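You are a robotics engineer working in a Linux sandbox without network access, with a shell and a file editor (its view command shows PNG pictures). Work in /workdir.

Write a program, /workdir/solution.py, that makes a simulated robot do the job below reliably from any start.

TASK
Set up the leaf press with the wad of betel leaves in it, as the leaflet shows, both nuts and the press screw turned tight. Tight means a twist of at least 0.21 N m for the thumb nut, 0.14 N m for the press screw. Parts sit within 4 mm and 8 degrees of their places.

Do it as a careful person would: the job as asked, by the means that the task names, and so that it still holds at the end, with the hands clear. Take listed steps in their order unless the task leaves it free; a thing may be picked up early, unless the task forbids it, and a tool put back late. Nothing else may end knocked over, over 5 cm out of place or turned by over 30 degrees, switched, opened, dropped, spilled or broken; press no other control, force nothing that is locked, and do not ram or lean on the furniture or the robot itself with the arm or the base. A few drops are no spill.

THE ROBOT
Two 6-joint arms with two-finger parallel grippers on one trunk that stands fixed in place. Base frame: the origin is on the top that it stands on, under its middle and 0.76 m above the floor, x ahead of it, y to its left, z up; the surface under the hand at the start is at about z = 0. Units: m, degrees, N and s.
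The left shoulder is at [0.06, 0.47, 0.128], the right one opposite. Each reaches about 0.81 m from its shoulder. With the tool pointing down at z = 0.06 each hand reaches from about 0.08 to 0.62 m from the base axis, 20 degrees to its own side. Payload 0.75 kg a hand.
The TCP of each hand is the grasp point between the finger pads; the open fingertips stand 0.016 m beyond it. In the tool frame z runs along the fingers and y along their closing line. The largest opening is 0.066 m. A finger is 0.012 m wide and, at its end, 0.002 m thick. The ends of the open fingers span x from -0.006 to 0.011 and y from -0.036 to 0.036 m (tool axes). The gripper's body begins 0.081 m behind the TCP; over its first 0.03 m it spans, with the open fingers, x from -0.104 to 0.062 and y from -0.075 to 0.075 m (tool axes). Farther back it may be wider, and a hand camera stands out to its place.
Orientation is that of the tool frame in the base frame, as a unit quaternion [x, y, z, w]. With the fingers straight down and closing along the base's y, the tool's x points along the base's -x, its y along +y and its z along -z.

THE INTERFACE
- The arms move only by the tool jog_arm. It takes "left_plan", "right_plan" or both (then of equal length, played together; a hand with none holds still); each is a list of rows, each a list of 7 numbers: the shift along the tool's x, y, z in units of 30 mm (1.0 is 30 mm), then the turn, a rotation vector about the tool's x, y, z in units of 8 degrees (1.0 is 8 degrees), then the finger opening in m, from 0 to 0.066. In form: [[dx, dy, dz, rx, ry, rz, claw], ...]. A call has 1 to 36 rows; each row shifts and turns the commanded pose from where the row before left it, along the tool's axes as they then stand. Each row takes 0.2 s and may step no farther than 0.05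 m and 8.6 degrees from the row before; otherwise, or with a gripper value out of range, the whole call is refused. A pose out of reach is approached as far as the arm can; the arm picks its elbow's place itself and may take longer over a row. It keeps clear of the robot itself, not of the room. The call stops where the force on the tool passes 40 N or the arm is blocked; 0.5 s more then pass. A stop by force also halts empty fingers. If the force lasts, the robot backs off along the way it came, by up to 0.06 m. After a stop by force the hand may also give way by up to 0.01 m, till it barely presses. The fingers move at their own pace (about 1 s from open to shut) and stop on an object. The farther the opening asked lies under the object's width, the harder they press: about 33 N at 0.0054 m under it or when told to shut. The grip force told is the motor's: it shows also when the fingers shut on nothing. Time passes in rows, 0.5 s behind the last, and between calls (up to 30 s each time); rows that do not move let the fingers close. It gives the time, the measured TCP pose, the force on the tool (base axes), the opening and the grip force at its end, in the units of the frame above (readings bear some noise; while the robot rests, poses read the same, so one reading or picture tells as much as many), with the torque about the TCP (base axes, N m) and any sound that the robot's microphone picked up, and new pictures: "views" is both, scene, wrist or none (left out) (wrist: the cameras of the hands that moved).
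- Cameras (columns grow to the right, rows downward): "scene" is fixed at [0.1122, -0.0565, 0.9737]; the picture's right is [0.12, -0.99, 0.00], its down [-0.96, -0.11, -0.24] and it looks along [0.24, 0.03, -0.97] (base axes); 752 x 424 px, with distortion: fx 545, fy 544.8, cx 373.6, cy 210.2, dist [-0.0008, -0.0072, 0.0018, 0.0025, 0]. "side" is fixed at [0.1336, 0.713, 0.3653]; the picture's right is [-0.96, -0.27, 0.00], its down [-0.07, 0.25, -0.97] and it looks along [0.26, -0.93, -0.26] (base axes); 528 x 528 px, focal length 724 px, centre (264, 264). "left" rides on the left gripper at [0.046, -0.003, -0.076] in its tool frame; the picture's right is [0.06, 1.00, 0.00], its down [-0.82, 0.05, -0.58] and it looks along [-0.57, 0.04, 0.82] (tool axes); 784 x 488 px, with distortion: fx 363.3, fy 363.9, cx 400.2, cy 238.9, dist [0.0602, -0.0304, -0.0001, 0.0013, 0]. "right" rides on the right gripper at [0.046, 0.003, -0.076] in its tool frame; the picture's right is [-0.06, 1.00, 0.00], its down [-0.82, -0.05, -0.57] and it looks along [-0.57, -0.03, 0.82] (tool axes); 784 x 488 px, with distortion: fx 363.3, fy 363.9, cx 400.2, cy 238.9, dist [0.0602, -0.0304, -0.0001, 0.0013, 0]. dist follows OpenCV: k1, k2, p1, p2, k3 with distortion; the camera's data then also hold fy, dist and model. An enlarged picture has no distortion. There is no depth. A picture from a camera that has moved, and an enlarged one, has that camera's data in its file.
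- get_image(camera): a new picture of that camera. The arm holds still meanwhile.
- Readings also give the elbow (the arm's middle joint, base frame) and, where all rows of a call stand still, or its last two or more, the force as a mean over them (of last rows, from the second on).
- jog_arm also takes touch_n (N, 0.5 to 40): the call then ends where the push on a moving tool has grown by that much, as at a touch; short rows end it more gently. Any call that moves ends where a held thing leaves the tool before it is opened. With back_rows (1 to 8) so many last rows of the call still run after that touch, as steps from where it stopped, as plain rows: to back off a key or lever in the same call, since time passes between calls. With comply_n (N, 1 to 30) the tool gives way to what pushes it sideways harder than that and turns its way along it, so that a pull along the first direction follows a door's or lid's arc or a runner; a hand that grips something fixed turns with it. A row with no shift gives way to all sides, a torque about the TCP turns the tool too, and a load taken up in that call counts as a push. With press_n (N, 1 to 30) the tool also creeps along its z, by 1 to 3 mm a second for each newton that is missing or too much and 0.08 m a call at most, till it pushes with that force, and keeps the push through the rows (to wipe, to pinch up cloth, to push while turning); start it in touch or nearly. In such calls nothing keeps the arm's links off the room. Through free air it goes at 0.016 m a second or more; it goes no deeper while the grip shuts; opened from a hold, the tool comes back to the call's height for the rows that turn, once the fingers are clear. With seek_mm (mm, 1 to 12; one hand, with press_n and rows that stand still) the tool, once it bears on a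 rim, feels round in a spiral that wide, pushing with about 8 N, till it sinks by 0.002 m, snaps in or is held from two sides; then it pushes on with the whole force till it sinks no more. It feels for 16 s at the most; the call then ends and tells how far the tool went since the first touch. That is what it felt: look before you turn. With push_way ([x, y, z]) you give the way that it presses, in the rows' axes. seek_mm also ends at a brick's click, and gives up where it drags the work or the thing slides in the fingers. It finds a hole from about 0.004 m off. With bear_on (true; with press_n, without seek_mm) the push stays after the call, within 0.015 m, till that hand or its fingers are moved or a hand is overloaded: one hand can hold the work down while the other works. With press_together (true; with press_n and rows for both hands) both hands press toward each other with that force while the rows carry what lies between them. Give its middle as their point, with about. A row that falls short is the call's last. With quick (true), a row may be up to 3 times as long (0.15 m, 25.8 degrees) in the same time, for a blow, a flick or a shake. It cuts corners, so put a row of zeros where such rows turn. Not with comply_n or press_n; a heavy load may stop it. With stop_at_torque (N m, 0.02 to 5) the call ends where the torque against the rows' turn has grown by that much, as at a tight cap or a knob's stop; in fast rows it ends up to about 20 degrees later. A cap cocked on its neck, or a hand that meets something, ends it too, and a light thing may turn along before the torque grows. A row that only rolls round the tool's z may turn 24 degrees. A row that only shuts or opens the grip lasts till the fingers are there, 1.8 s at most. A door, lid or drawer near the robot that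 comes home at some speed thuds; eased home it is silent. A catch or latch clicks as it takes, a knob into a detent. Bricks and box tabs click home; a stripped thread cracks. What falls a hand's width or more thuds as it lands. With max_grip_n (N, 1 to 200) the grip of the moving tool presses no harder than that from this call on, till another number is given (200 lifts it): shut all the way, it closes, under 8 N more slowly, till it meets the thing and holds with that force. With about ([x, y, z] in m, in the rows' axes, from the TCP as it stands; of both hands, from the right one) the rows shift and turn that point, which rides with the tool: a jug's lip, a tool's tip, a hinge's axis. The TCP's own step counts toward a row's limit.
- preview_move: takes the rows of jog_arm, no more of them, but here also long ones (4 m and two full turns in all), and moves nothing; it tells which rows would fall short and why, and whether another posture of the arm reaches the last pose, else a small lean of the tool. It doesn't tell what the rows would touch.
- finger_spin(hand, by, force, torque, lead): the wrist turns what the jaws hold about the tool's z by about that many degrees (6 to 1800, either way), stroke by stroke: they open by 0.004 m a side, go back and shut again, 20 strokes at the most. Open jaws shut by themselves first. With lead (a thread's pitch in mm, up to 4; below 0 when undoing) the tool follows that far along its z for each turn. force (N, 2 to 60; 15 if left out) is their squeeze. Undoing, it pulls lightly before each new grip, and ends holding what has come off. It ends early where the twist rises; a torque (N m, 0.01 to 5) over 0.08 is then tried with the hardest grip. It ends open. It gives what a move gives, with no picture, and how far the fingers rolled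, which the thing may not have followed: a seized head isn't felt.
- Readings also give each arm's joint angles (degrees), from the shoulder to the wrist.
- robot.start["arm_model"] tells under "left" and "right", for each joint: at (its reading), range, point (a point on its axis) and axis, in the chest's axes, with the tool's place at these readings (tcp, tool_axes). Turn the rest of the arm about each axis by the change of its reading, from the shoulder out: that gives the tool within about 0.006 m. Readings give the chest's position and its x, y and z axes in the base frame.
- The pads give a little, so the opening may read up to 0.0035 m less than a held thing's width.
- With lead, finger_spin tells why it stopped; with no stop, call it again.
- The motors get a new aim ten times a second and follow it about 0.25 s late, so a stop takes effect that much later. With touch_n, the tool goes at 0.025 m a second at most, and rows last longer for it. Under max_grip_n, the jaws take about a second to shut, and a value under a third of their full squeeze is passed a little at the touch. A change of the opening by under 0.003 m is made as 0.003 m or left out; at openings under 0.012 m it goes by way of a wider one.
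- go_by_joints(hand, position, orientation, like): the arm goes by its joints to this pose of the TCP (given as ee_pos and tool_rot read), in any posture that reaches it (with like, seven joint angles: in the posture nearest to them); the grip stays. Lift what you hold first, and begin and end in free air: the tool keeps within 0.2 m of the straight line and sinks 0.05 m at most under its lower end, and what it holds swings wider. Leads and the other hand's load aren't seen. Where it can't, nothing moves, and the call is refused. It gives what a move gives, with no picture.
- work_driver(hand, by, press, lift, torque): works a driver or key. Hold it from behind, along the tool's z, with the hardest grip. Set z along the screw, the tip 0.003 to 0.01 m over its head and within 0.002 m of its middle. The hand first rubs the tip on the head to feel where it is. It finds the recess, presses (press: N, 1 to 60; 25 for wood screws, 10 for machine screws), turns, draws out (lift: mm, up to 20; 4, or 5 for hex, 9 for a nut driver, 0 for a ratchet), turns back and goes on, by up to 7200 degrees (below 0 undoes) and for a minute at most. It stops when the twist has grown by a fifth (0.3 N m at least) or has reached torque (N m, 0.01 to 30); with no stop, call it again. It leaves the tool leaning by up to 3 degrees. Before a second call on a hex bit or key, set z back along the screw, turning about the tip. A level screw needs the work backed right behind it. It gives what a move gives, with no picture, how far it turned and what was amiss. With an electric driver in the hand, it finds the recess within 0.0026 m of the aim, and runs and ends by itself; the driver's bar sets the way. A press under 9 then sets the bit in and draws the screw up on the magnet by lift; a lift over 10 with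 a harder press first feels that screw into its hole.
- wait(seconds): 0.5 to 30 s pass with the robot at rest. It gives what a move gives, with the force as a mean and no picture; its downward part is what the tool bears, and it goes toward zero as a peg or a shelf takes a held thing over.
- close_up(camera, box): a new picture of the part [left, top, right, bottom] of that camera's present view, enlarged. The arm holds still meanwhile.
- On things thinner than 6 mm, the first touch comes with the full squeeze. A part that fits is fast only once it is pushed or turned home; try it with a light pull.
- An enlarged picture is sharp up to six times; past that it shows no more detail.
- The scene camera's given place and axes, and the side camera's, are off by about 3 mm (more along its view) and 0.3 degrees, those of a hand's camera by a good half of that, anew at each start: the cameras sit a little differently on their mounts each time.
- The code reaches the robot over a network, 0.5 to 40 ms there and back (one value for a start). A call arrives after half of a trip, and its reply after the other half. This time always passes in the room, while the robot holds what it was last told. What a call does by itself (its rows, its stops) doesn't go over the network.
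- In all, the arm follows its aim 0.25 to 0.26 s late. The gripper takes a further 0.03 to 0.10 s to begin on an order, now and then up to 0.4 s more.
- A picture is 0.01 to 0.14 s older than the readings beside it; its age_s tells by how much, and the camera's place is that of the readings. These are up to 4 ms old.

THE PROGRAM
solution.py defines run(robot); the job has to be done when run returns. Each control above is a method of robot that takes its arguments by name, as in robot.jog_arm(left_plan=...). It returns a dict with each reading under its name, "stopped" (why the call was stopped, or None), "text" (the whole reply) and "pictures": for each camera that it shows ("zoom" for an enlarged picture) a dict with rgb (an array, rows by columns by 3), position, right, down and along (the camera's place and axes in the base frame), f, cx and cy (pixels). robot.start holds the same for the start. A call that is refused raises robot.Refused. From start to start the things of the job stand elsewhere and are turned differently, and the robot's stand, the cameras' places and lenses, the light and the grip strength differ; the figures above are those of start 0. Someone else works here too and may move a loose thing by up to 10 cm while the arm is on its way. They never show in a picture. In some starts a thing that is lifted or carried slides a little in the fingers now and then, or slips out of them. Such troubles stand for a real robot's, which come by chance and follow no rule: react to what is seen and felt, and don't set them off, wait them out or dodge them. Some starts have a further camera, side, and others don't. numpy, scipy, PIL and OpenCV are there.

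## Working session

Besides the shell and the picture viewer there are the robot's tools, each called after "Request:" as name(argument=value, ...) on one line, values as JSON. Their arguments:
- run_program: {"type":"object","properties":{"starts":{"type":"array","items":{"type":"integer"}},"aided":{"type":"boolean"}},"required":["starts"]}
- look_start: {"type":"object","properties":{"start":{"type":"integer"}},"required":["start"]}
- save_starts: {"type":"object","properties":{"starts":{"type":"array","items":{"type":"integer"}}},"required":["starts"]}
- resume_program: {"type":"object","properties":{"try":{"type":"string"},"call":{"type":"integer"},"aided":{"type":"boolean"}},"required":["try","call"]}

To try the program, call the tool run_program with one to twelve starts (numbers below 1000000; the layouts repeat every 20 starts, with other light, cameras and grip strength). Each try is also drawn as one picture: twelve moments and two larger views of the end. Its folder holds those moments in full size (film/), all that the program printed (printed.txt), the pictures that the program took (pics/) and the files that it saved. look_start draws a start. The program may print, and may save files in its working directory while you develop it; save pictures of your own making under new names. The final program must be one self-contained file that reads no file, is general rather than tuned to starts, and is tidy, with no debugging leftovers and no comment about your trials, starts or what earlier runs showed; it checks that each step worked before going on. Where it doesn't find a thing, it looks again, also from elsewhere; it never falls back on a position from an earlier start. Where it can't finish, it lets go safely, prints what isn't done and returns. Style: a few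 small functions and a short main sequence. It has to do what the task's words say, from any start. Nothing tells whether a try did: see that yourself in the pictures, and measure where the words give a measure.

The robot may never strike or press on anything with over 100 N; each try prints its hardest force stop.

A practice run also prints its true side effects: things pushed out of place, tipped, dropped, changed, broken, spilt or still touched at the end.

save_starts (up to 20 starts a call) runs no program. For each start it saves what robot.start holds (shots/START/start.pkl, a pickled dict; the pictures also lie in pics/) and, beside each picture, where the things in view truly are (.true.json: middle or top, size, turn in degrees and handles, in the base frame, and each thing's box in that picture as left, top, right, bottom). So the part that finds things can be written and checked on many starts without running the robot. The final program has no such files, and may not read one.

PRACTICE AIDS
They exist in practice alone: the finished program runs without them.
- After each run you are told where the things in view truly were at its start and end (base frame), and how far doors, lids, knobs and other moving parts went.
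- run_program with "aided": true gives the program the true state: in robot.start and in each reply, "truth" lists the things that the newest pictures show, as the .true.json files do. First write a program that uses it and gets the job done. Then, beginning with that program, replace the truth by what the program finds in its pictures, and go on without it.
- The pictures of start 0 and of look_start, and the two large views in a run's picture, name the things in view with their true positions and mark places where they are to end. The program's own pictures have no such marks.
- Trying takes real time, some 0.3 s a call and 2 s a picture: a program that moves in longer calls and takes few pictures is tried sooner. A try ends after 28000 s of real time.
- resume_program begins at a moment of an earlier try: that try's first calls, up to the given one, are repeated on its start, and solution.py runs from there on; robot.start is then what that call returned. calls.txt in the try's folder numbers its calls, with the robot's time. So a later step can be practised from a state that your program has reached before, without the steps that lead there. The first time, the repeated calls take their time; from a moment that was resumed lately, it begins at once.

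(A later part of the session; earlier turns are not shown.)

```bash
cd /workdir && cat src/g_arm.py src/h_plan.py
```

```text
DOWN = np.diag([-1.0, 1.0, -1.0])
OPEN = 0.066
SAG = np.radians([0, -0.3, 0.1, 0, 0, 0])
FRICTION = np.radians([0.22, 0.6, 0.55, 0.15, 0.25, 0.25])
SLACK = np.radians([0.035, 0.08, 0.1, 0.08, 0.1, 0.2])
PACE = 1 / np.radians([3.5, 3, 5, 7, 7, 8])


class Trouble(Exception):
    """A step didn't work."""


class Moved(Trouble):
    """The frame or a board isn't where it was."""


class Arm:
    """One arm. Poses are true ones in the cloth's frame; the joints' own errors are learnt from the hand's pictures."""

    def __init__(self, robot, side):
        self.robot, self.side = robot, side
        chest = pose(np.array(robot.start["chest axes"], float).T, robot.start["chest position"])
        self.told = self.true = Linkage(apply(chest, robot.start["arm_model"][side]["point"][1]))
        self.doubt = np.diag(np.square([0.02, 0.02, 0.02, 0.06, 0.06, 0.04, 0.01, 0.008, 0.004, 0.006, 0.006, 0.001, 0.001, 0.002]))
        self.claw, self.lead, self.held, self.placed = OPEN, SAG, None, False
        self.take(robot.start)
        self.aim = self.seen_at = self.q
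        self.lens = View(robot.start["pictures"][side])
        self.eye = self.calibrate(self.lens)

    def take(self, reply):
        get = lambda key: reply[f"{self.side}_{key}"]
        self.read = pose(Rotation.from_quat(get("tool_rot")).as_matrix(), get("ee_pos"))
        self.q, self.width, self.reply = self.told.solve(self.read), get("grip_width"), reply
        self.force, self.twist = np.array(get("ft_force")), -self.read[:3, 2] @ get("moment")
        return reply

    @property
    def tool(self):
        return self.true.forward(self.q)

    def calibrate(self, view):
        """The camera's pose on the hand, from the fingers in its picture."""
        view.T = inv(self.read) @ view.told
        fingers = Fingers(self.width)
        tries = [fit(fingers, pose(p=(x, y, 0)), [view], [0.002] * 3 + [0.003] * 3, (0.001, 0.0005, 0.0003, 0.0002), about=np.eye(4))
                 for x in (-0.003, 0, 0.003) for y in (-0.002, 0, 0.002)]
        return inv(max(tries, key=lambda t: t[1])[0]) @ view.T

    def look(self, cloth):
        """A picture of the hand's camera, placed by the cloth in it; the arm learns where it truly is."""
        view = View(self.robot.get_image(camera=self.side)["pictures"][self.side], self.lens.white)
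        fingers = Fingers(self.width)
        for piece in fingers.both(Fingers.WEDGE) + fingers.both(Fingers.ROOT):
            view.cover(piece, 3, self.eye)
        clear = view.free.copy()
        if self.held:
            for piece in self.held.shape.pieces:
                view.cover(apply(self.held.in_hand, piece), 8, self.eye)
        self.placed |= self.learn(cloth, view)
        view.free, view.T = clear, self.tool @ self.eye
        return view

    def learn(self, cloth, view):
        """Corrects the arm's errors by the cloth in the picture, unless that is too little to outweigh what is known."""
        self.doubt[:6, :6] += np.eye(6) * (0.0004 + 0.0006 * np.abs(self.q - self.seen_at).max()) ** 2
        self.seen_at, start = self.q, self.true.errors
        camera = lambda errors: Linkage(self.told.shoulder, errors).forward(self.q) @ self.eye
        J = np.array([gap(camera(start + 1e-5 * e), camera(start)) * 1e5 for e in np.eye(len(start))]).T
        expected = J @ self.doubt @ J.T
        for rough in (False, True)[int(np.trace(expected[:3, :3]) > 0.004 ** 2):]:
            found = cloth.locate(view, camera(start), rough)
            if found:
                T, noise, count = found
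                weight, off = np.linalg.inv(expected + noise + np.diag([0.0001] * 3 + [0.0004] * 3) ** 2), gap(T, camera(start))
                if count >= (25 if rough else 10) and off @ weight @ off < 40 + count:
                    gain, errors = self.doubt @ J.T @ weight, start
                    for _ in range(3):
                        errors = start + gain @ (gap(T, camera(errors)) + J @ (errors - start))
                    self.true, self.doubt = Linkage(self.told.shoulder, errors), self.doubt - gain @ J @ self.doubt
                    return True
        return False

    def rows_to(self, aim):
        """The rows that take the commanded pose to that of these joint angles."""
        start = self.told.forward(self.aim)
        move, self.aim = gap(self.told.forward(aim), start), aim
        n = 1 + int(max(np.linalg.norm(move[:3]) / 0.048, np.degrees(np.linalg.norm(move[3:])) / 8.4))
        axes = [rot(move[3:] * i / n) @ start[:3, :3] for i in range(n)]
        return [[*(move[:3] @ R / n / 0.03), *(np.degrees(move[3:] @ R) / n / 8), self.claw] for R in axes]

    def still(self, n):
        return [[0] * 6 + [self.claw]] * n

    def play(self, rows, may_stop=False, **options):
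        """Runs the rows and tells whether they were stopped. Trouble where they shouldn't be, or the part has left the fingers."""
        for i in range(0, len(rows), 36):
            plan = [[float(v) for v in row] for row in rows[i:i + 36]]
            stopped = self.take(self.robot.jog_arm(**{self.side + "_plan": plan}, **options))["stopped"]
            if stopped or "press_n" in options:
                self.aim, self.lead = self.q, np.zeros(6)
            if self.held and (self.width < 0.004 or "left the tool" in str(stopped)):
                self.held, lost = None, self.held
                raise Trouble(f"the {lost.kind} left the fingers")
            if stopped and not may_stop:
                raise Trouble(stopped)
        return bool(stopped)

    def follow(self, path, rest=1):
        """Goes through these joint angles. Each joint's aim leads it by what its friction holds back,
        and by what it fell short of in the last move."""
        at, short, rows = self.q, self.aim - self.q - self.lead, []
        for q in np.clip(path, *Linkage.LIMITS):
            moves = abs(q - at) > SLACK
            self.lead = np.where(moves, SAG + FRICTION * np.sign(q - at), self.lead)
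            at = np.where(moves, q, at)
            rows += self.rows_to(at + self.lead + short)
        self.play(rows + self.still(rest))

    def roll(self, angle, rest=0, pace=24, **options):
        """Turns the last joint alone, by at most pace degrees a row."""
        n = 1 + int(abs(np.degrees(angle)) / pace)
        self.aim = self.aim + angle * np.eye(6)[5]
        return self.play([[0] * 5 + [np.degrees(angle) / n / 8, self.claw]] * n + self.still(rest), **options)

    def go(self, goal, step=0.01):
        """Goes straight to goal, or as far as the arm stretches."""
        start = self.tool
        move = gap(self.toward(start, goal), start)
        n = 1 + int(max(np.linalg.norm(move[:3]) / step, np.linalg.norm(move[3:]) / (8 * step)))
        self.follow([self.true.solve(nudge(start, move * i / n)) for i in range(1, n + 1)])

    def toward(self, start, goal):
        """The last pose on the line from start to goal that the arm reaches."""
        line = (nudge(start, gap(goal, start) * share) for share in np.linspace(1, 0, 11))
        return next((T for T in line if self.strain(T) < np.inf), start)

    def ease(self, goal, way=-UP, point=(0, 0, 0.02), within=1, steer=0.8):
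        """Feels its way in small steps till the point of the tool is at its place in goal, or till the hand bears on something.
        Where it arrives too far to the side, it takes a new run-up. Gives how much of the way is left."""
        free, left, point, run_ups = max(1, -self.force @ way), np.inf, pose(p=point), 2
        for _ in range(25):
            miss, before, push = gap(goal @ point, self.tool @ point), left, -self.force @ way
            left = miss[:3] @ way
            miss[:3] -= way * left
            if 0.0008 < before - left < 1:
                free = (free + push) / 2
            elif push > free + 4.5:
                break
            step = np.clip(0.7 * left, 0.0015, 0.006)
            if left < 0.001:
                if not run_ups or max(np.linalg.norm(miss[:3]), -left / 2) < within:
                    break
                step, run_ups = left - 0.005, run_ups - 1
            self.follow([self.true.solve(nudge(self.tool @ point, steer * miss + np.r_[way * step, 0, 0, 0]) @ inv(point))], 0)
        return left

    def seek(self):
        """Presses down lightly and feels round for the hole."""
        self.play(self.still(4), may_stop=True, press_n=6, seek_mm=4, push_way=[float(v) for v in -self.tool[2, :3]])

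    def relax(self):
        """Takes the push off whatever the hand touches."""
        self.lead = SAG
        self.play(self.rows_to(self.q + self.lead))

    def fingers(self, opening, force=None):
        self.claw = float(np.clip(opening, 0, OPEN))
        self.play(self.still(4), **({"max_grip_n": force} if force else {}))

    @property
    def parking(self):
        return downward(0, (0.25, self.told.shoulder[1], 0.27))

    def cloud(self):
        hand = hand_points(max(self.claw, self.width))
        return np.vstack([hand, apply(self.held.in_hand, self.held.shape.points)]) if self.held else hand

    def strain(self, T):
        """How awkward a pose is for the arm; infinite out of reach."""
        spare = np.degrees(self.true.spare(self.true.solve(T)))
        if (spare < (2, 1, 4, 3, 1, 3)).any():
            return np.inf
        return (np.clip(1 - spare / (20, 10, 35, 20, 12, 25), 0, 1) ** 2).sum() * 2 + 1 + T[2, 2]

    def travel(self, goal, room):
        """Goes to goal by the shortest of some ways that keeps well clear of everything."""
        cloud, start, end = self.cloud(), self.q, self.true.solve(goal)
        raised = lambda q, a: np.clip(q + np.radians(a) * np.array([0, -1, 0.3, 0, 0.7 * np.cos(q[3]), 0]), *Linkage.LIMITS)
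        rng = np.random.default_rng(0)
        ways = [[start, raised(start, a), raised(end, b), end] for a in (0, 5, 10, 18, 28) for b in (0, 5, 10, 18, 28)]
        ways += [[start, raised(start, a), raised((start + end) / 2 + rng.normal(0, 0.3, 6), 20), raised(end, a), end] for a in (0, 5, 12) * 20]
        length = lambda way: np.linalg.norm(np.diff(way, axis=0)[:, :3], axis=1).sum()
        least, best = 25, None
        for way in sorted(ways, key=length):
            path, cost = joint_line(way), length(way)
            for q in np.vstack([np.linspace(a, b, 4)[1:] for a, b in zip([start, *path], path)]):
                if cost > least:
                    break
                cost += room.risk(apply(self.true.forward(q), cloud))
            if cost < least:
                least, best = cost, path
        if best is None:
            raise Trouble(f"the {self.side} arm finds no clear way")
        self.lead = self.aim - self.q
        self.follow(best, 2)


def joint_line(way):
    """Joint angles through these corners, a row's worth apart."""
    return np.vstack([between(a * PACE, b * PACE, 1)[1:] / PACE for a, b in zip(way, way[1:]) if (a != b).any()] or way[-1:])


def close_up(robot, camera, view, point, radius):
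    middle = view.project(np.asarray(point, float))
    half = view.K[0, 0] * radius / np.linalg.norm(view.eye - point)
    size = np.array(view.rgb.shape[1::-1])
    half = np.minimum(max(half, size[1] / 12) * size / size[1], size / 2)
    if np.any(middle < 0) or np.any(middle > size):
        return None
    middle = np.clip(middle, half, size - half)
    box = [int(v) for v in (*(middle - half), *(middle + half))]
    return View(robot.close_up(camera=camera, box=box)["pictures"]["zoom"], view.white)


def downward(yaw, p):
    """The tool pointing down; at yaw 0 its camera looks along the base's x."""
    return pose(rot(UP * yaw) @ DOWN, p)
SPINS = np.radians(np.arange(0, 360, 15))
PADS, TIPS = 0.003, 0.0169  # the middle of the pads along the tool's x, and the finger ends along its z
TURNING = (45, -45, 60, -60, 75, -75, 90, -90, 105, -105, 120, -120, 135, -135)
# kind: the squeeze, and its grips: the width there, the fingers' opening round that, the height on the part's axis,
# how far the finger ends go past that, and the leans of the tool from the axis
GRIPS = {
    "beaker": (15, [(0.058, 0.066, 0.046, 0.008, (0, 15, -15)), (0.058, 0.066, 0.026, 0.006, TURNING)]),
    "basket": (15, [(0.0486, 0.06, 0.043, 0.006, (0, 15, -15)), (0.0486, 0.06, 0.018, 0.006, TURNING[6:]), (0.0486, 0.06, 0.041, 0.005, TURNING[:6])]),
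    "wad": (4, [(0.033, 0.048, 0.011, 0.0035, (0, 15, -15)), (0.033, 0.048, 0.009, 0.004, TURNING[:8])]),
    "piston": (10, [(0.016, 0.032, 0.039, 0.007, (0, 15, -15, 30, -30)), (0.016, 0.032, 0.027, 0.005, TURNING)]),
    "crossbar": (30, [(0.03, 0.042, 0.0055, 0.0025, (0, 15, -15, 25, -25))]),
    "nut": (19, [(0.027, 0.04, 0.009, 0.005, (0, 6, -6, 20, -20, 35, -35)), (0.027, 0.04, 0.009, 0.004, TURNING)]),
    "screw": (22, [(0.04, 0.057, 0.054, 0.01, (0, 6, -6, 20, -20)), (0.04, 0.057, 0.054, 0.008, TURNING),
                   (0.012, 0.028, 0.01, 0.007, TURNING[10:] + (150, -150))]),
}
# kind: how far it goes down its thread, the thread's pitch, and the twist that is asked for
THREADS = {"nut": (0.0065, 0.00125, 0.21), "screw": (0.01, 0.002, 0.14)}


class Thing:
    """T: its pose, None while it is held or not found. views: the hand's pictures that last showed it.
    not_at: spots where it was looked for in vain. askew: it may lie tilted without showing it."""

    def __init__(self, kind):
        self.kind, self.shape = kind, SHAPES[kind]
        self.T = self.in_hand = self.seat = None
        self.views, self.not_at, self.seated, self.askew = [], [], False, False

    @property
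    def points(self):
        return apply(self.T, self.shape.points)

    @property
    def middle(self):
        return apply(self.T, self.shape.middle)

    def spins(self, T):
        """The turns about its own axis that leave the part at T as it is, the first with its y axis level."""
        if self.kind == "crossbar":
            return np.array([0, np.pi])
        return np.arctan2(T[2, 1], T[2, 0]) + (SPINS if abs(T[2, 2]) > 0.5 else SPINS[::12])


class Place:
    """A pose for a part, on a host or on the table. rim: how high over it the part may meet an edge.
    floor: how high over it the finger ends have to stay."""

    def __init__(self, local, host=None, rim=0.0, floor=-1.0):
        self.local, self.host, self.rim, self.floor = local, host, rim, floor

    @property
    def T(self):
        return self.host.T @ self.local if self.host else self.local

    def fall(self, grasp):
        """From how high a part in this grasp has to be let go."""
        return max(0.006 * grasp.rolled, self.floor - apply(grasp.T, grasp.hand)[:, 2].min())


class Grasp:
    """The tool's pose T in a part's frame, the hand's points as it opens there, and what speaks against this grasp."""

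    def __init__(self, kind, T, width, opening, cost=0):
        self.T, self.width, self.opening, self.cost, self.hand = T, width, opening, cost, hand_points(opening)
        self.lean, self.rolled = np.degrees(np.arccos(np.clip(-T[2, 2], -1, 1))), abs(T[2, 1]) > 0.14
        self.may_seat = not self.rolled and self.lean < (100 if kind in THREADS else 35)


def grasps(kind):
    """The tool leans about its closing line and, to take a bar that lies askew by its edges, rolls.
    Low parts may be taken less deep, and the bar off its middle."""
    ways = [(0, 0, lean, *grip) for *grip, leans in GRIPS[kind][1] for lean in leans]
    if kind == "crossbar":
        ways += [(0, roll, 0, *ways[0][3:6], 0.0045) for roll in (12, -12, 20, -20, 30, -30)]
        ways = [(x, *way[1:]) for way in ways for x in (0, 0.02, -0.02)]
    return [Grasp(kind, pose(rot([np.radians(roll), 0, 0]) @ turn_y(np.radians(lean)) @ DOWN, (x, 0, height)) @ pose(p=(-PADS, 0, depth - less - TIPS)),
                  width, opening, 40 * abs(x) + 400 * less + 0.3 * (0 < abs(lean) < 10))
            for x, roll, lean, width, opening, height, depth in ways for less in (0, 0.0025)[:1 + (kind in ("crossbar", "nut"))]]


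def held_grasp(arm):
    return Grasp(arm.held.kind, inv(arm.held.in_hand), arm.width, arm.width + 0.012)


def effort(arm, room, hand, tool, lift):
    """How hard it is to work at this tool pose, and to leave it backward or upward; infinite where it can't be done."""
    cost = arm.strain(tool)
    if cost == np.inf or arm.strain(backed(tool, 0.015)) == np.inf:
        return np.inf
    P = apply(tool, hand)
    margin = min(room.clearance(P), room.clearance(P - 0.02 * tool[:3, 2]))
    return max(cost, arm.strain(lifted(tool, lift))) + (np.inf, 2.5, 0.8, 0.2, 0)[margin] + 25 * room.trespass(P)


def best_spin(arm, grasp, room, thing, place=None, lift=0.03):
    """The effort of taking the part with this grasp, or of leaving it at the place, and the part's easiest turn for that."""
    if place is thing.seat and not grasp.may_seat:
        return np.inf, 0
    T, lift = (lifted(place.T, place.fall(grasp)), max(0, place.rim - place.fall(grasp)) + 0.012) if place else (thing.T, lift)
    tools = [(spun(T, angle) @ grasp.T, angle) for angle in thing.spins(T)]
    return min((effort(arm, room, grasp.hand, tool, lift) + 0.05 * abs(arm.true.solve(tool) - arm.q).max(), angle) for tool, angle in tools)


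def stands(room, kind):
    """Free level places to set a part down on, upright and lying, the roomiest first."""
    tall = cv2.distanceTransform((room.height < 0.01).astype(np.uint8), cv2.DIST_L2, 3) * room.STEP
    spots = np.array([(x, y, 0) for x in np.arange(0.1, room.far - 0.03, 0.015) for y in np.arange(room.sides[0] + 0.04, room.sides[1] - 0.04, 0.015)])
    spots = spots[np.argsort(0.15 * abs(spots[:, 1]) - np.minimum(tall[room.cells(spots)], 0.09))]
    stances = [(0, yaw) for yaw in (SPINS[:12:3] if kind == "crossbar" else SPINS[:int(kind != "screw")])]
    stances += [(LOOKS[kind][3][0], yaw) for yaw in SPINS[::3] if kind != "crossbar"]
    places = []
    for angle, yaw in stances:
        T, taken = resting(kind, angle, yaw, np.zeros(3)), []
        P = apply(T, SHAPES[kind].points[::3])
        for spot in spots:
            if len(taken) < (4 if angle or kind == "crossbar" else 8) and all(np.linalg.norm(spot - other) > 0.08 for other in taken):
                low, high = room.ground(P * 1.15 + spot)
                if high < min(0.009, low + 0.001) and room.clearance(P + spot + UP * 0.012) == 4:
                    taken.append(spot)
                    places.append(Place(pose(T[:3, :3], T[:3, 3] + spot + UP * high)))
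    return places


def route(arms, room, thing):
    """The first move of the easiest way for the part to its seat, straight or with new grasps at stops on the table:
    the arm, its grasp, and the place to bring the part to."""
    efforts = lambda holds, places: np.array([[best_spin(*hold, room, thing, place)[0] for hold in holds] for place in places])
    holds = [(arm, grasp) for grasp in grasps(thing.kind) for arm in arms]
    first = [(arm, held_grasp(arm)) for arm in arms if arm.held] or holds
    costs = np.array([grasp.cost for _, grasp in holds])
    taking = efforts(holds, [None])[0] + costs if first is holds else 0
    places = [thing.seat]
    total = taking + efforts(first, places)
    if total.min() > 2.5 or thing.askew:
        places += stands(room, thing.kind)
        table = efforts(holds, places)
        hops = (table[:, None] + table[None] + costs).min(axis=2) + 2
        onward = np.r_[0, hops[1:, 0]]
        for _ in range(2):
            onward = np.minimum(onward, (hops + onward).min(axis=1))
        total = taking + (table if first is holds else efforts(first, places)) + onward[:, None]
        total[0] += 50 * thing.askew
    if total.min() == np.inf:
        raise Trouble(f"no way to bring the {thing.kind} to its place")
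    place, hold = np.unravel_index(total.argmin(), total.shape)
    return *first[hold], places[place]


def viewpoint(arm, room, point, distance, unlike=()):
    """A clear tool pose from which the hand's camera sees the point, from another side than the views in unlike."""
    options, cloud = [], arm.cloud()
    for yaw in SPINS:
        for far, lean in ((1, 0), (1, -0.3), (1, 0.3), (1.15, 0.15), (1.3, 0), (1.3, 0.35), (1.7, 0), (1.7, 0.35), (1.7, -0.35)):
            R = turn_z(yaw) @ turn_y(-lean) @ DOWN
            way = R @ arm.eye[:3, 2]
            T = pose(R, point - way * distance * far - R @ arm.eye[:3, 3])
            same = max([way @ unit(point - view.eye) for view in unlike], default=0)
            cost = arm.strain(T) + 2 * far + 0.2 * abs(arm.true.solve(T) - arm.q).max() + 15 * max(0, same - 0.85)
            options.append((cost, len(options), T))
    for cost, _, T in sorted(options):
        P = apply(T, cloud)
        if cost < np.inf and P[:, 2].min() > 0.068 and room.clearance(P, 0.025) == 4 and room.in_sight(apply(T, arm.eye[:3, 3]), point):
            return T
    return None
```

```bash
cd /workdir && cat src/i_bench.py src/j_job.py
```

```text
FOUND = {"blue board": 0.22, "teal board": 0.22, "frame": 0.22, "crossbar": 0.3, "basket": 0.28, "beaker": 0.25, "piston": 0.27,
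         "wad": 0.2, "screw": 0.22, "nut": 0.46}
SLEEVE = (0.075, 0, 0.034)
GRIPPED = np.array([0.002, 0.002, 0.0001, 0.02, 0.02, 0.03])
SLID = np.array([0.003, 0.001, 0.003, 0.03, 0.12, 0.03])


def near(spot, reach):
    return lambda P: np.linalg.norm(P[..., :2] - spot[:2], axis=-1) < reach


class Bench:
    """The robot at its table, and what it knows of the things there. One arm is busy at a time; the other is parked."""

    def __init__(self, robot):
        self.robot, self.arms = robot, [Arm(robot, side) for side in ("left", "right")]
        self.boards = [Thing("blue board"), Thing("teal board")]
        self.frame = Thing("frame")
        self.parts = [Thing(kind) for kind in ("crossbar", "basket", "beaker", "piston", "wad", "screw", "nut", "nut")]
        self.busy = self.scene = self.before = self.cloth = None

    def known(self, without=None):
        return [thing for thing in [*self.boards, self.frame, *self.parts] if thing.T is not None and thing is not without]

    def room(self, without=None):
        return Room(self.known(without))

    def around(self, thing):
        """The shapes and poses of what may hide the thing."""
        others = [(other.shape, other.T) for other in self.known(thing) if other not in self.boards]
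        return others + [(arm.held.shape, arm.tool @ arm.held.in_hand) for arm in self.arms if arm.held]

    def shift(self, thing, T):
        """Notes a new pose; what is seated goes along with the frame."""
        for part in self.parts:
            if part.seated and thing is self.frame:
                part.T = T @ inv(thing.T) @ part.T
        thing.T = T

    def begin(self):
        for arm in self.arms:
            arm.follow(joint_line([arm.q, arm.true.solve(arm.parking)]))
        self.survey()
        on_board = lambda P: np.any([(abs(apply(inv(board.T), P)[..., :2]) < (0.19, 0.082)).all(axis=-1) for board in self.boards], axis=0)
        for part in self.parts:
            part.T = self.search(part, self.scene, on_board, fallen=False)
        self.cloth = Cloth(self.scene, self.known())

    def survey(self):
        """Takes the scene camera's pictures with both arms parked, and finds the boards and the frame in them."""
        self.use(None)
        for _ in range(3):
            whole = View(self.robot.get_image(camera="scene")["pictures"]["scene"], self.scene and self.scene[0].white)
            pieces = [close_up(self.robot, "scene", whole, np.array([x, y, 0]), 0.135) for x in (0.2, 0.42) for y in (-0.22, 0, 0.22)]
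            self.before, self.scene = self.scene, [whole] + [view for view in pieces if view]
            poses = [find_board(board.kind, self.scene[1:]) for board in self.boards] + [self.search(self.frame, self.scene)]
            if all(T is not None for T in poses):
                break
        else:
            raise Trouble("the frame and the boards aren't to be seen")
        if self.frame.T is not None and poses[2][:3, 0] @ self.frame.T[:3, 0] < 0:
            poses[2] = spun(poses[2], np.pi)
        for thing, T in zip([*self.boards, self.frame], poses):
            self.shift(thing, T)

    def candidates(self, thing, views, where, before=None, fallen=True, count=4):
        """Groups of poses that the thing may have in these pictures from one eye, away from the other parts."""
        taken = [part.middle for part in self.parts if part.T is not None and thing not in (part, self.frame)] + thing.not_at
        taken += [apply(self.boards[1].T, SLEEVE)] if thing.kind == "nut" else []
        eye = views[0].eye

        def allowed(P):
            rays, ok = unit(P - eye), where(P)
            for spot in taken:
                ok &= rays @ unit(spot - eye) < np.cos(0.016 / np.linalg.norm(spot - eye))
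            return ok
        return guesses(thing.kind, views, allowed, count, before, fallen)

    def search(self, thing, views, where=near(UP, 1), before=None, fallen=True, least=0.75):
        """The thing's likeliest pose in these pictures from one eye; None if nothing looks like it."""
        found = [(None, least * FOUND[thing.kind])]
        for tries in self.candidates(thing, views, where, before, fallen):
            sharp = [view for view in views[1:] if view.shows(tries[0][:3, 3], 30)][:1] or views[:1]
            found.append(best_fit(thing.kind, tries, sharp, self.around(thing)))
        return max(found, key=lambda result: result[1])[0]

    def use(self, arm):
        """Parks the other arm. An arm learns from high up where it truly is before it goes near anything."""
        if self.busy not in (None, arm):
            self.busy.travel(self.busy.parking, self.room())
        self.busy, views = arm, []
        for x in (0.15, 0.3, 0.1, 0.4, 0.2) if arm else ():
            if not arm.placed:
                views += self.look_at(np.array([x, self.frame.T[1, 3], 0]), 0.4, views)
        if arm and not arm.placed:
            raise Trouble(f"the {arm.side} hand's camera finds no bearings")

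    def look_at(self, point, distance, unlike=()):
        """The busy hand's picture of the point, in a list that is empty where it can't get one."""
        room = self.room()
        T = viewpoint(self.busy, room, point, distance, unlike)
        if T is None:
            return []
        self.busy.travel(T, room)
        return [self.busy.look(self.cloth)]

    def look_round(self, point, distance, count):
        """Pictures of the point from several sides, by the nearer hand if it can."""
        for arm in sorted(self.arms, key=lambda arm: abs(arm.told.shoulder[1] - point[1]) - 0.12 * (arm is self.busy)):
            self.use(arm)
            views = []
            for _ in range(count):
                views += self.look_at(point, distance, views)
            if views:
                return views
        return []

    def confirm(self, thing, views):
        """Fits a thing again where it was. False where these pictures should show it there and don't."""
        fixed = thing.seated or thing not in self.parts
        T, score, sight = best_fit(thing.kind, [thing.T], views, self.around(thing), ON_TABLE if fixed else LOOSE)
        slight = fixed and np.linalg.norm(apply(T, thing.shape.points) - thing.points, axis=1).max() < 0.004
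        if score > FOUND[thing.kind] and sight > (0.08 if slight else 0.3):
            self.shift(thing, T)
        return score > 0.7 * FOUND[thing.kind] or sight < 0.5

    def inspect(self, part):
        """Finds the part's exact pose near where it is thought to be, and checks on its neighbours. False if it isn't there."""
        spot = part.middle
        views, T, score = self.look_round(np.r_[spot[:2], part.points[:, 2].max()], 0.17, 2), None, 0
        if views:
            groups = [[part.T]] + [tries for view in views for tries in self.candidates(part, [view], near(spot, 0.05), count=1)]
            T, score, _ = max((best_fit(part.kind, tries, views, self.around(part)) for tries in groups), key=lambda result: result[1])
        part.T, part.views, part.not_at = (T, views, []) if score > FOUND[part.kind] else (None, [], part.not_at + [spot])
        for thing in self.known(part) if views else ():
            if not thing.seated and np.linalg.norm(thing.middle - spot) < 0.17 and not self.confirm(thing, views):
                if thing not in self.parts:
                    raise Moved(f"the {thing.kind} has moved")
                T = self.search(thing, views[-1:], near(thing.middle, 0.12), least=1.1)
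                thing.T = thing.T if T is None else T
        return part.T is not None

    def sightings(self, part):
        """Poses that the part may have: where it was, where the scene has changed, in its seat, anywhere in the scene
        camera's pictures, and anywhere in those of the hands."""
        yield part.T
        self.survey()
        yield self.search(part, self.scene, before=self.before)
        yield part.seat.T
        for _ in range(3):
            yield self.search(part, self.scene)
        for y in (-0.28, -0.1, 0.1, 0.28):
            for x in (0.15, 0.3, 0.45):
                for view in self.look_round(np.array([x, y, 0]), 0.28, 1):
                    yield self.search(part, [view], least=1)

    def find(self, part):
        """Makes sure of the part's pose."""
        for part.T in self.sightings(part):
            if part.T is not None and self.inspect(part):
                return
        part.not_at = []
        raise Trouble(f"the {part.kind} isn't to be found")

    def check_hand(self, carried=True):
        """A picture of the busy hand, by which the part's pose in its fingers is fitted anew.
        One picture tells little of the depth, so that is kept unless the part shows to have slid."""
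        arm, part = self.busy, self.busy.held
        view = arm.look(self.cloth)
        own = copy.copy(view)
        own.T = arm.eye
        turns = (0,) if part.kind == "wad" else (0, 0.2, -0.2)
        tries = [nudge(part.in_hand, np.array([0, 0, z, 0, a, 0])) for z in (0, 0.004) for a in turns]
        T, score, _ = best_fit(part.kind, tries, [own], spread=SLID)
        seen = [unit(apply(place, part.shape.middle) - own.eye) for place in (T, part.in_hand)]
        if not carried or (np.linalg.norm(seen[0] - seen[1]) < 0.012 and np.linalg.norm(gap(T, part.in_hand)[3:]) < 0.06):
            T, score, _ = best_fit(part.kind, [part.in_hand], [own], spread=GRIPPED)
        if score > 0.5 * FOUND[part.kind]:
            part.in_hand = T
        return view
STROKE = np.radians(142)
WRIST_FRICTION = 0.14
ON_THREAD = np.array([0.002, 0.002, 0.001, 0.01, 0.01, 0.01])


def approach(bench, arm, part, grasp, lift=0.03):
    """Brings the open hand up to the part and makes sure that it is still there. Gives the tool's pose for the grasp."""
    bench.use(arm)
    spin, was = best_spin(arm, grasp, bench.room(part), part, lift=lift)[1], part.middle
    tool, arm.claw = spun(part.T, spin) @ grasp.T, grasp.opening
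    arm.travel(arm.toward(tool, backed(tool, 0.035)), bench.room())
    view, others = arm.look(bench.cloth), bench.around(part)
    T, score, sight = best_fit(part.kind, [part.T], [view], others)
    if score < 0.6 * FOUND[part.kind] or np.linalg.norm(apply(T, part.shape.middle) - was) > 0.005:
        raise Trouble(f"the {part.kind} isn't where it was")
    part.T = refit(part.kind, part.T, part.views + [view], LOOSE, (0.0008, 0.0004, 0.0003), others)[0]
    return spun(part.T, spin) @ grasp.T


def clasp(arm, part, grasp, tool, force=None):
    """Feels its way to this tool pose and shuts the fingers on the part."""
    if arm.ease(tool, way=tool[:3, 2], within=0.0013) > 0.003:
        raise Trouble(f"the fingers don't get round the {part.kind}")
    arm.relax()
    arm.fingers(0, force or GRIPS[part.kind][0])
    if abs(arm.width - grasp.width) > 0.006:
        raise Trouble(f"the fingers missed the {part.kind}")


def pick(bench, part):
    room = bench.room(part)
    part.askew = part.kind == "wad" and np.ptp(room.ground(part.points)) > 0.003
    arm, grasp, _ = route(bench.arms, room, part)
    clasp(arm, part, grasp, approach(bench, arm, part, grasp))
    arm.held, part.in_hand, part.T = part, inv(arm.tool) @ part.T, None
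    bench.check_hand(carried=False)
    arm.go(lifted(arm.tool, 0.05))


def sink(arm, place, down, steer):
    """Lets the held part down into its place. False where it stays on the rim."""
    fall, entry = place.fall(held_grasp(arm)), place.rim - 0.004
    if entry > max(fall, 0.003) and down(entry, steer=steer) > entry + 0.0025:
        return False
    return down(fall or -0.004, steer=steer if fall else steer / 4) < max(fall + 0.0025, 0.55 * place.rim)


def lower(bench, arm, place):
    """Brings the held part over the place, lines it up by the hand's pictures and lowers it till it bears."""
    bench.use(arm)
    part = arm.held
    spin = best_spin(arm, held_grasp(arm), bench.room(), part, place)[1]
    goal = lambda height: lifted(spun(place.T, spin), height) @ inv(part.in_hand)
    down = lambda height, **how: arm.ease(goal(height), point=part.in_hand[:3, 3], **how) + height
    arm.travel(arm.toward(goal(place.rim), goal(place.rim + 0.028)), bench.room())
    for height, within in ((0.012, 1), (0.003, 0.001 if place.host else 0.003)):
        view = bench.check_hand()
        if place is part.seat and not held_grasp(arm).may_seat:
            raise Trouble(f"the {part.kind} has slid in the fingers")
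        for host in dict.fromkeys([bench.frame, place.host]) if place.host else ():
            if not bench.confirm(host, [view]):
                raise Moved(f"the {host.kind} has moved")
        down(place.rim + height, within=within)
    if not sink(arm, place, down, 0.8) and place.host:
        arm.relax()
        arm.seek()
        if not sink(arm, place, down, 0):
            raise Trouble(f"the {part.kind} doesn't go in")


def let_go(arm):
    part = arm.held
    arm.relax()
    arm.held, part.T = None, arm.tool @ part.in_hand
    arm.fingers(arm.width + 0.01)
    arm.go(backed(arm.tool, 0.035))


def put(bench, arm, place):
    part = arm.held
    lower(bench, arm, place)
    let_go(arm)
    part.T = place.T


def wrench(arm, twist):
    """Turns on in small steps till the wrist bears well over this twist. False if the fingers slip or the part turns on."""
    start = arm.tool
    for _ in range(14):
        arm.roll(np.radians(2), rest=2)
        if arm.twist > 1.25 * twist + WRIST_FRICTION:
            return True
        if np.linalg.norm(gap(arm.tool, start)[:3]) > 0.003:
            break
    return False


def turning_hold(bench, part):
    """The arm and the grasp from above that suit best to turn the part."""
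    room = bench.room(part)
    holds = [(arm, grasp) for grasp in grasps(part.kind) if grasp.lean < 10 for arm in bench.arms]
    efforts = [best_spin(arm, grasp, room, part, lift=0)[0] + grasp.cost for arm, grasp in holds]
    if min(efforts) == np.inf:
        raise Trouble(f"no hand can turn the {part.kind}")
    return holds[np.argmin(efforts)]


def tighten(bench, part):
    """Runs a nut or the screw down its thread with the wrist's axis on its own, stroke by stroke.
    Where it meets resistance, takes it deep between the pads with the hardest grip, and pulls it tight."""
    (arm, grasp), (_, pitch, twist) = turning_hold(bench, part), THREADS[part.kind]
    axis, start = approach(bench, arm, part, grasp, lift=0) @ pose(p=(PADS, 0, 0)), part.middle

    def grip(angle, offset, force=None):
        arm.roll(angle - arm.q[5], rest=1)
        part.T = best_fit(part.kind, [part.T], [arm.look(bench.cloth)], bench.around(part), ON_THREAD)[0]
        tool = spun(pose(axis[:3, :3], axis[:3, 3] + part.middle - start), angle - arm.true.solve(axis)[5])
        clasp(arm, part, grasp, tool @ pose(p=offset), force)

    def release():
        arm.relax()
        arm.fingers(grasp.opening)

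    for _ in range(14):
        grip(-STROKE, (-0.0005, 0, 0))
        stopped = arm.roll(2 * STROKE, pace=8, may_stop=True, stop_at_torque=0.1)
        part.T = lifted(part.T, -pitch * (arm.q[5] + STROKE) / (2 * np.pi))
        release()
        if stopped:
            grip(arm.q[5] - np.radians(15), (-PADS, 0, 0.002), 200)
            tight = wrench(arm, twist)
            release()
            if tight:
                return arm.go(backed(arm.tool, 0.035))
    raise Trouble(f"the {part.kind} doesn't come tight")


def sits(bench, part):
    """Looks whether the part is where it belongs in the end."""
    home = lambda: lifted(part.seat.T, -THREADS.get(part.kind, [0])[0])
    views = [bench.busy.look(bench.cloth)] + bench.look_round(apply(home(), 2 * part.shape.middle), 0.2, 1)
    if not bench.confirm(bench.frame, views):
        raise Moved("the frame has moved")
    T, score, _ = best_fit(part.kind, [home()], views, bench.around(part))
    part.seated = score > 0.7 * FOUND[part.kind] and np.linalg.norm(gap(T, home())[:3]) < 0.004 and T[2, 2] > np.cos(0.12)
    part.T = home() if part.seated else part.T
    return part.seated


def move(bench, part):
    """One move of the part toward its seat."""
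    if not any(arm.held for arm in bench.arms):
        bench.find(part)
        off = gap(part.T, part.seat.T)
        there = np.linalg.norm(off[:2]) < 0.006 and part.T[2, 2] > 0.95 and -0.025 < off[2] < 0.012
        if there and part.kind in THREADS:
            tighten(bench, part)
        if there and (sits(bench, part) or part.kind in THREADS):
            return
        pick(bench, part)
    arm, _, place = route(bench.arms, bench.room(), part)
    put(bench, arm, place)
    if place is part.seat and part.kind not in THREADS:
        sits(bench, part)


def back_off(bench):
    """Gets the busy hand clear of whatever it is at, with empty fingers opened."""
    arm = bench.busy
    if arm:
        arm.relax()
        if not arm.held:
            arm.fingers(max(arm.claw, arm.width + 0.01))
        arm.go(lifted(arm.tool, 0.05) if arm.held else backed(arm.tool, 0.05))


def mount(bench, part):
    """Brings the part to its seat, and tries again where a move doesn't work."""
    troubles, last = [], None
    for _ in range(16):
        try:
            if last:
                back_off(bench)
            if isinstance(last, Moved):
                bench.survey()
            last = None
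            move(bench, part)
        except Trouble as trouble:
            last = trouble
            troubles.append(str(trouble))
            if troubles.count(str(trouble)) == 4:
                raise
            print(f"Trying again: {trouble}.")
        if part.seated:
            return
    raise Trouble(f"the {part.kind} can't be brought to its seat")


def withdraw(bench):
    """Sets down what is held and parks the hands."""
    back_off(bench)
    for arm in bench.arms:
        if arm.held:
            room, grasp = bench.room(), held_grasp(arm)
            put(bench, arm, min(stands(room, arm.held.kind), key=lambda place: best_spin(arm, grasp, room, arm.held, place)[0]))
    bench.use(None)


def steps(bench):
    """The parts in the leaflet's order, each with its seat. A nut's and the screw's is the start of the thread."""
    crossbar, basket, beaker, piston, wad, screw, nut, other_nut = bench.parts
    beaker.seat = Place(pose(p=(0, 0, 0.016)), bench.frame, rim=0.005)
    basket.seat = Place(pose(p=(0, 0, 0.0225)), beaker, rim=0.03)
    wad.seat = Place(pose(p=(0, 0, 0.002)), basket, rim=0.047, floor=0.049)
    piston.seat = Place(pose(p=(0, 0, 0.0197)), basket, rim=0.029)
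    crossbar.seat = Place(pose(p=(0, 0, 0.117)), bench.frame, rim=0.026)
    nut.seat = Place(pose(p=(-0.062, 0, 0.134)), bench.frame, rim=0.009)
    other_nut.seat = Place(pose(p=(0.062, 0, 0.134)), bench.frame, rim=0.009)
    screw.seat = Place(pose(), crossbar, rim=0.014)
    return [beaker, basket, wad, piston, crossbar, nut, other_nut, screw]


def run(robot):
    bench = Bench(robot)
    parts = steps(bench)
    try:
        bench.begin()
        for part in parts:
            mount(bench, part)
    except Trouble as trouble:
        print(f"Stopped: {trouble}. Not done: " + ", ".join(part.kind for part in parts if not part.seated))
    for _ in range(3):
        try:
            return withdraw(bench)
        except Trouble as trouble:
            print(f"The hands aren't parked yet: {trouble}.")
```

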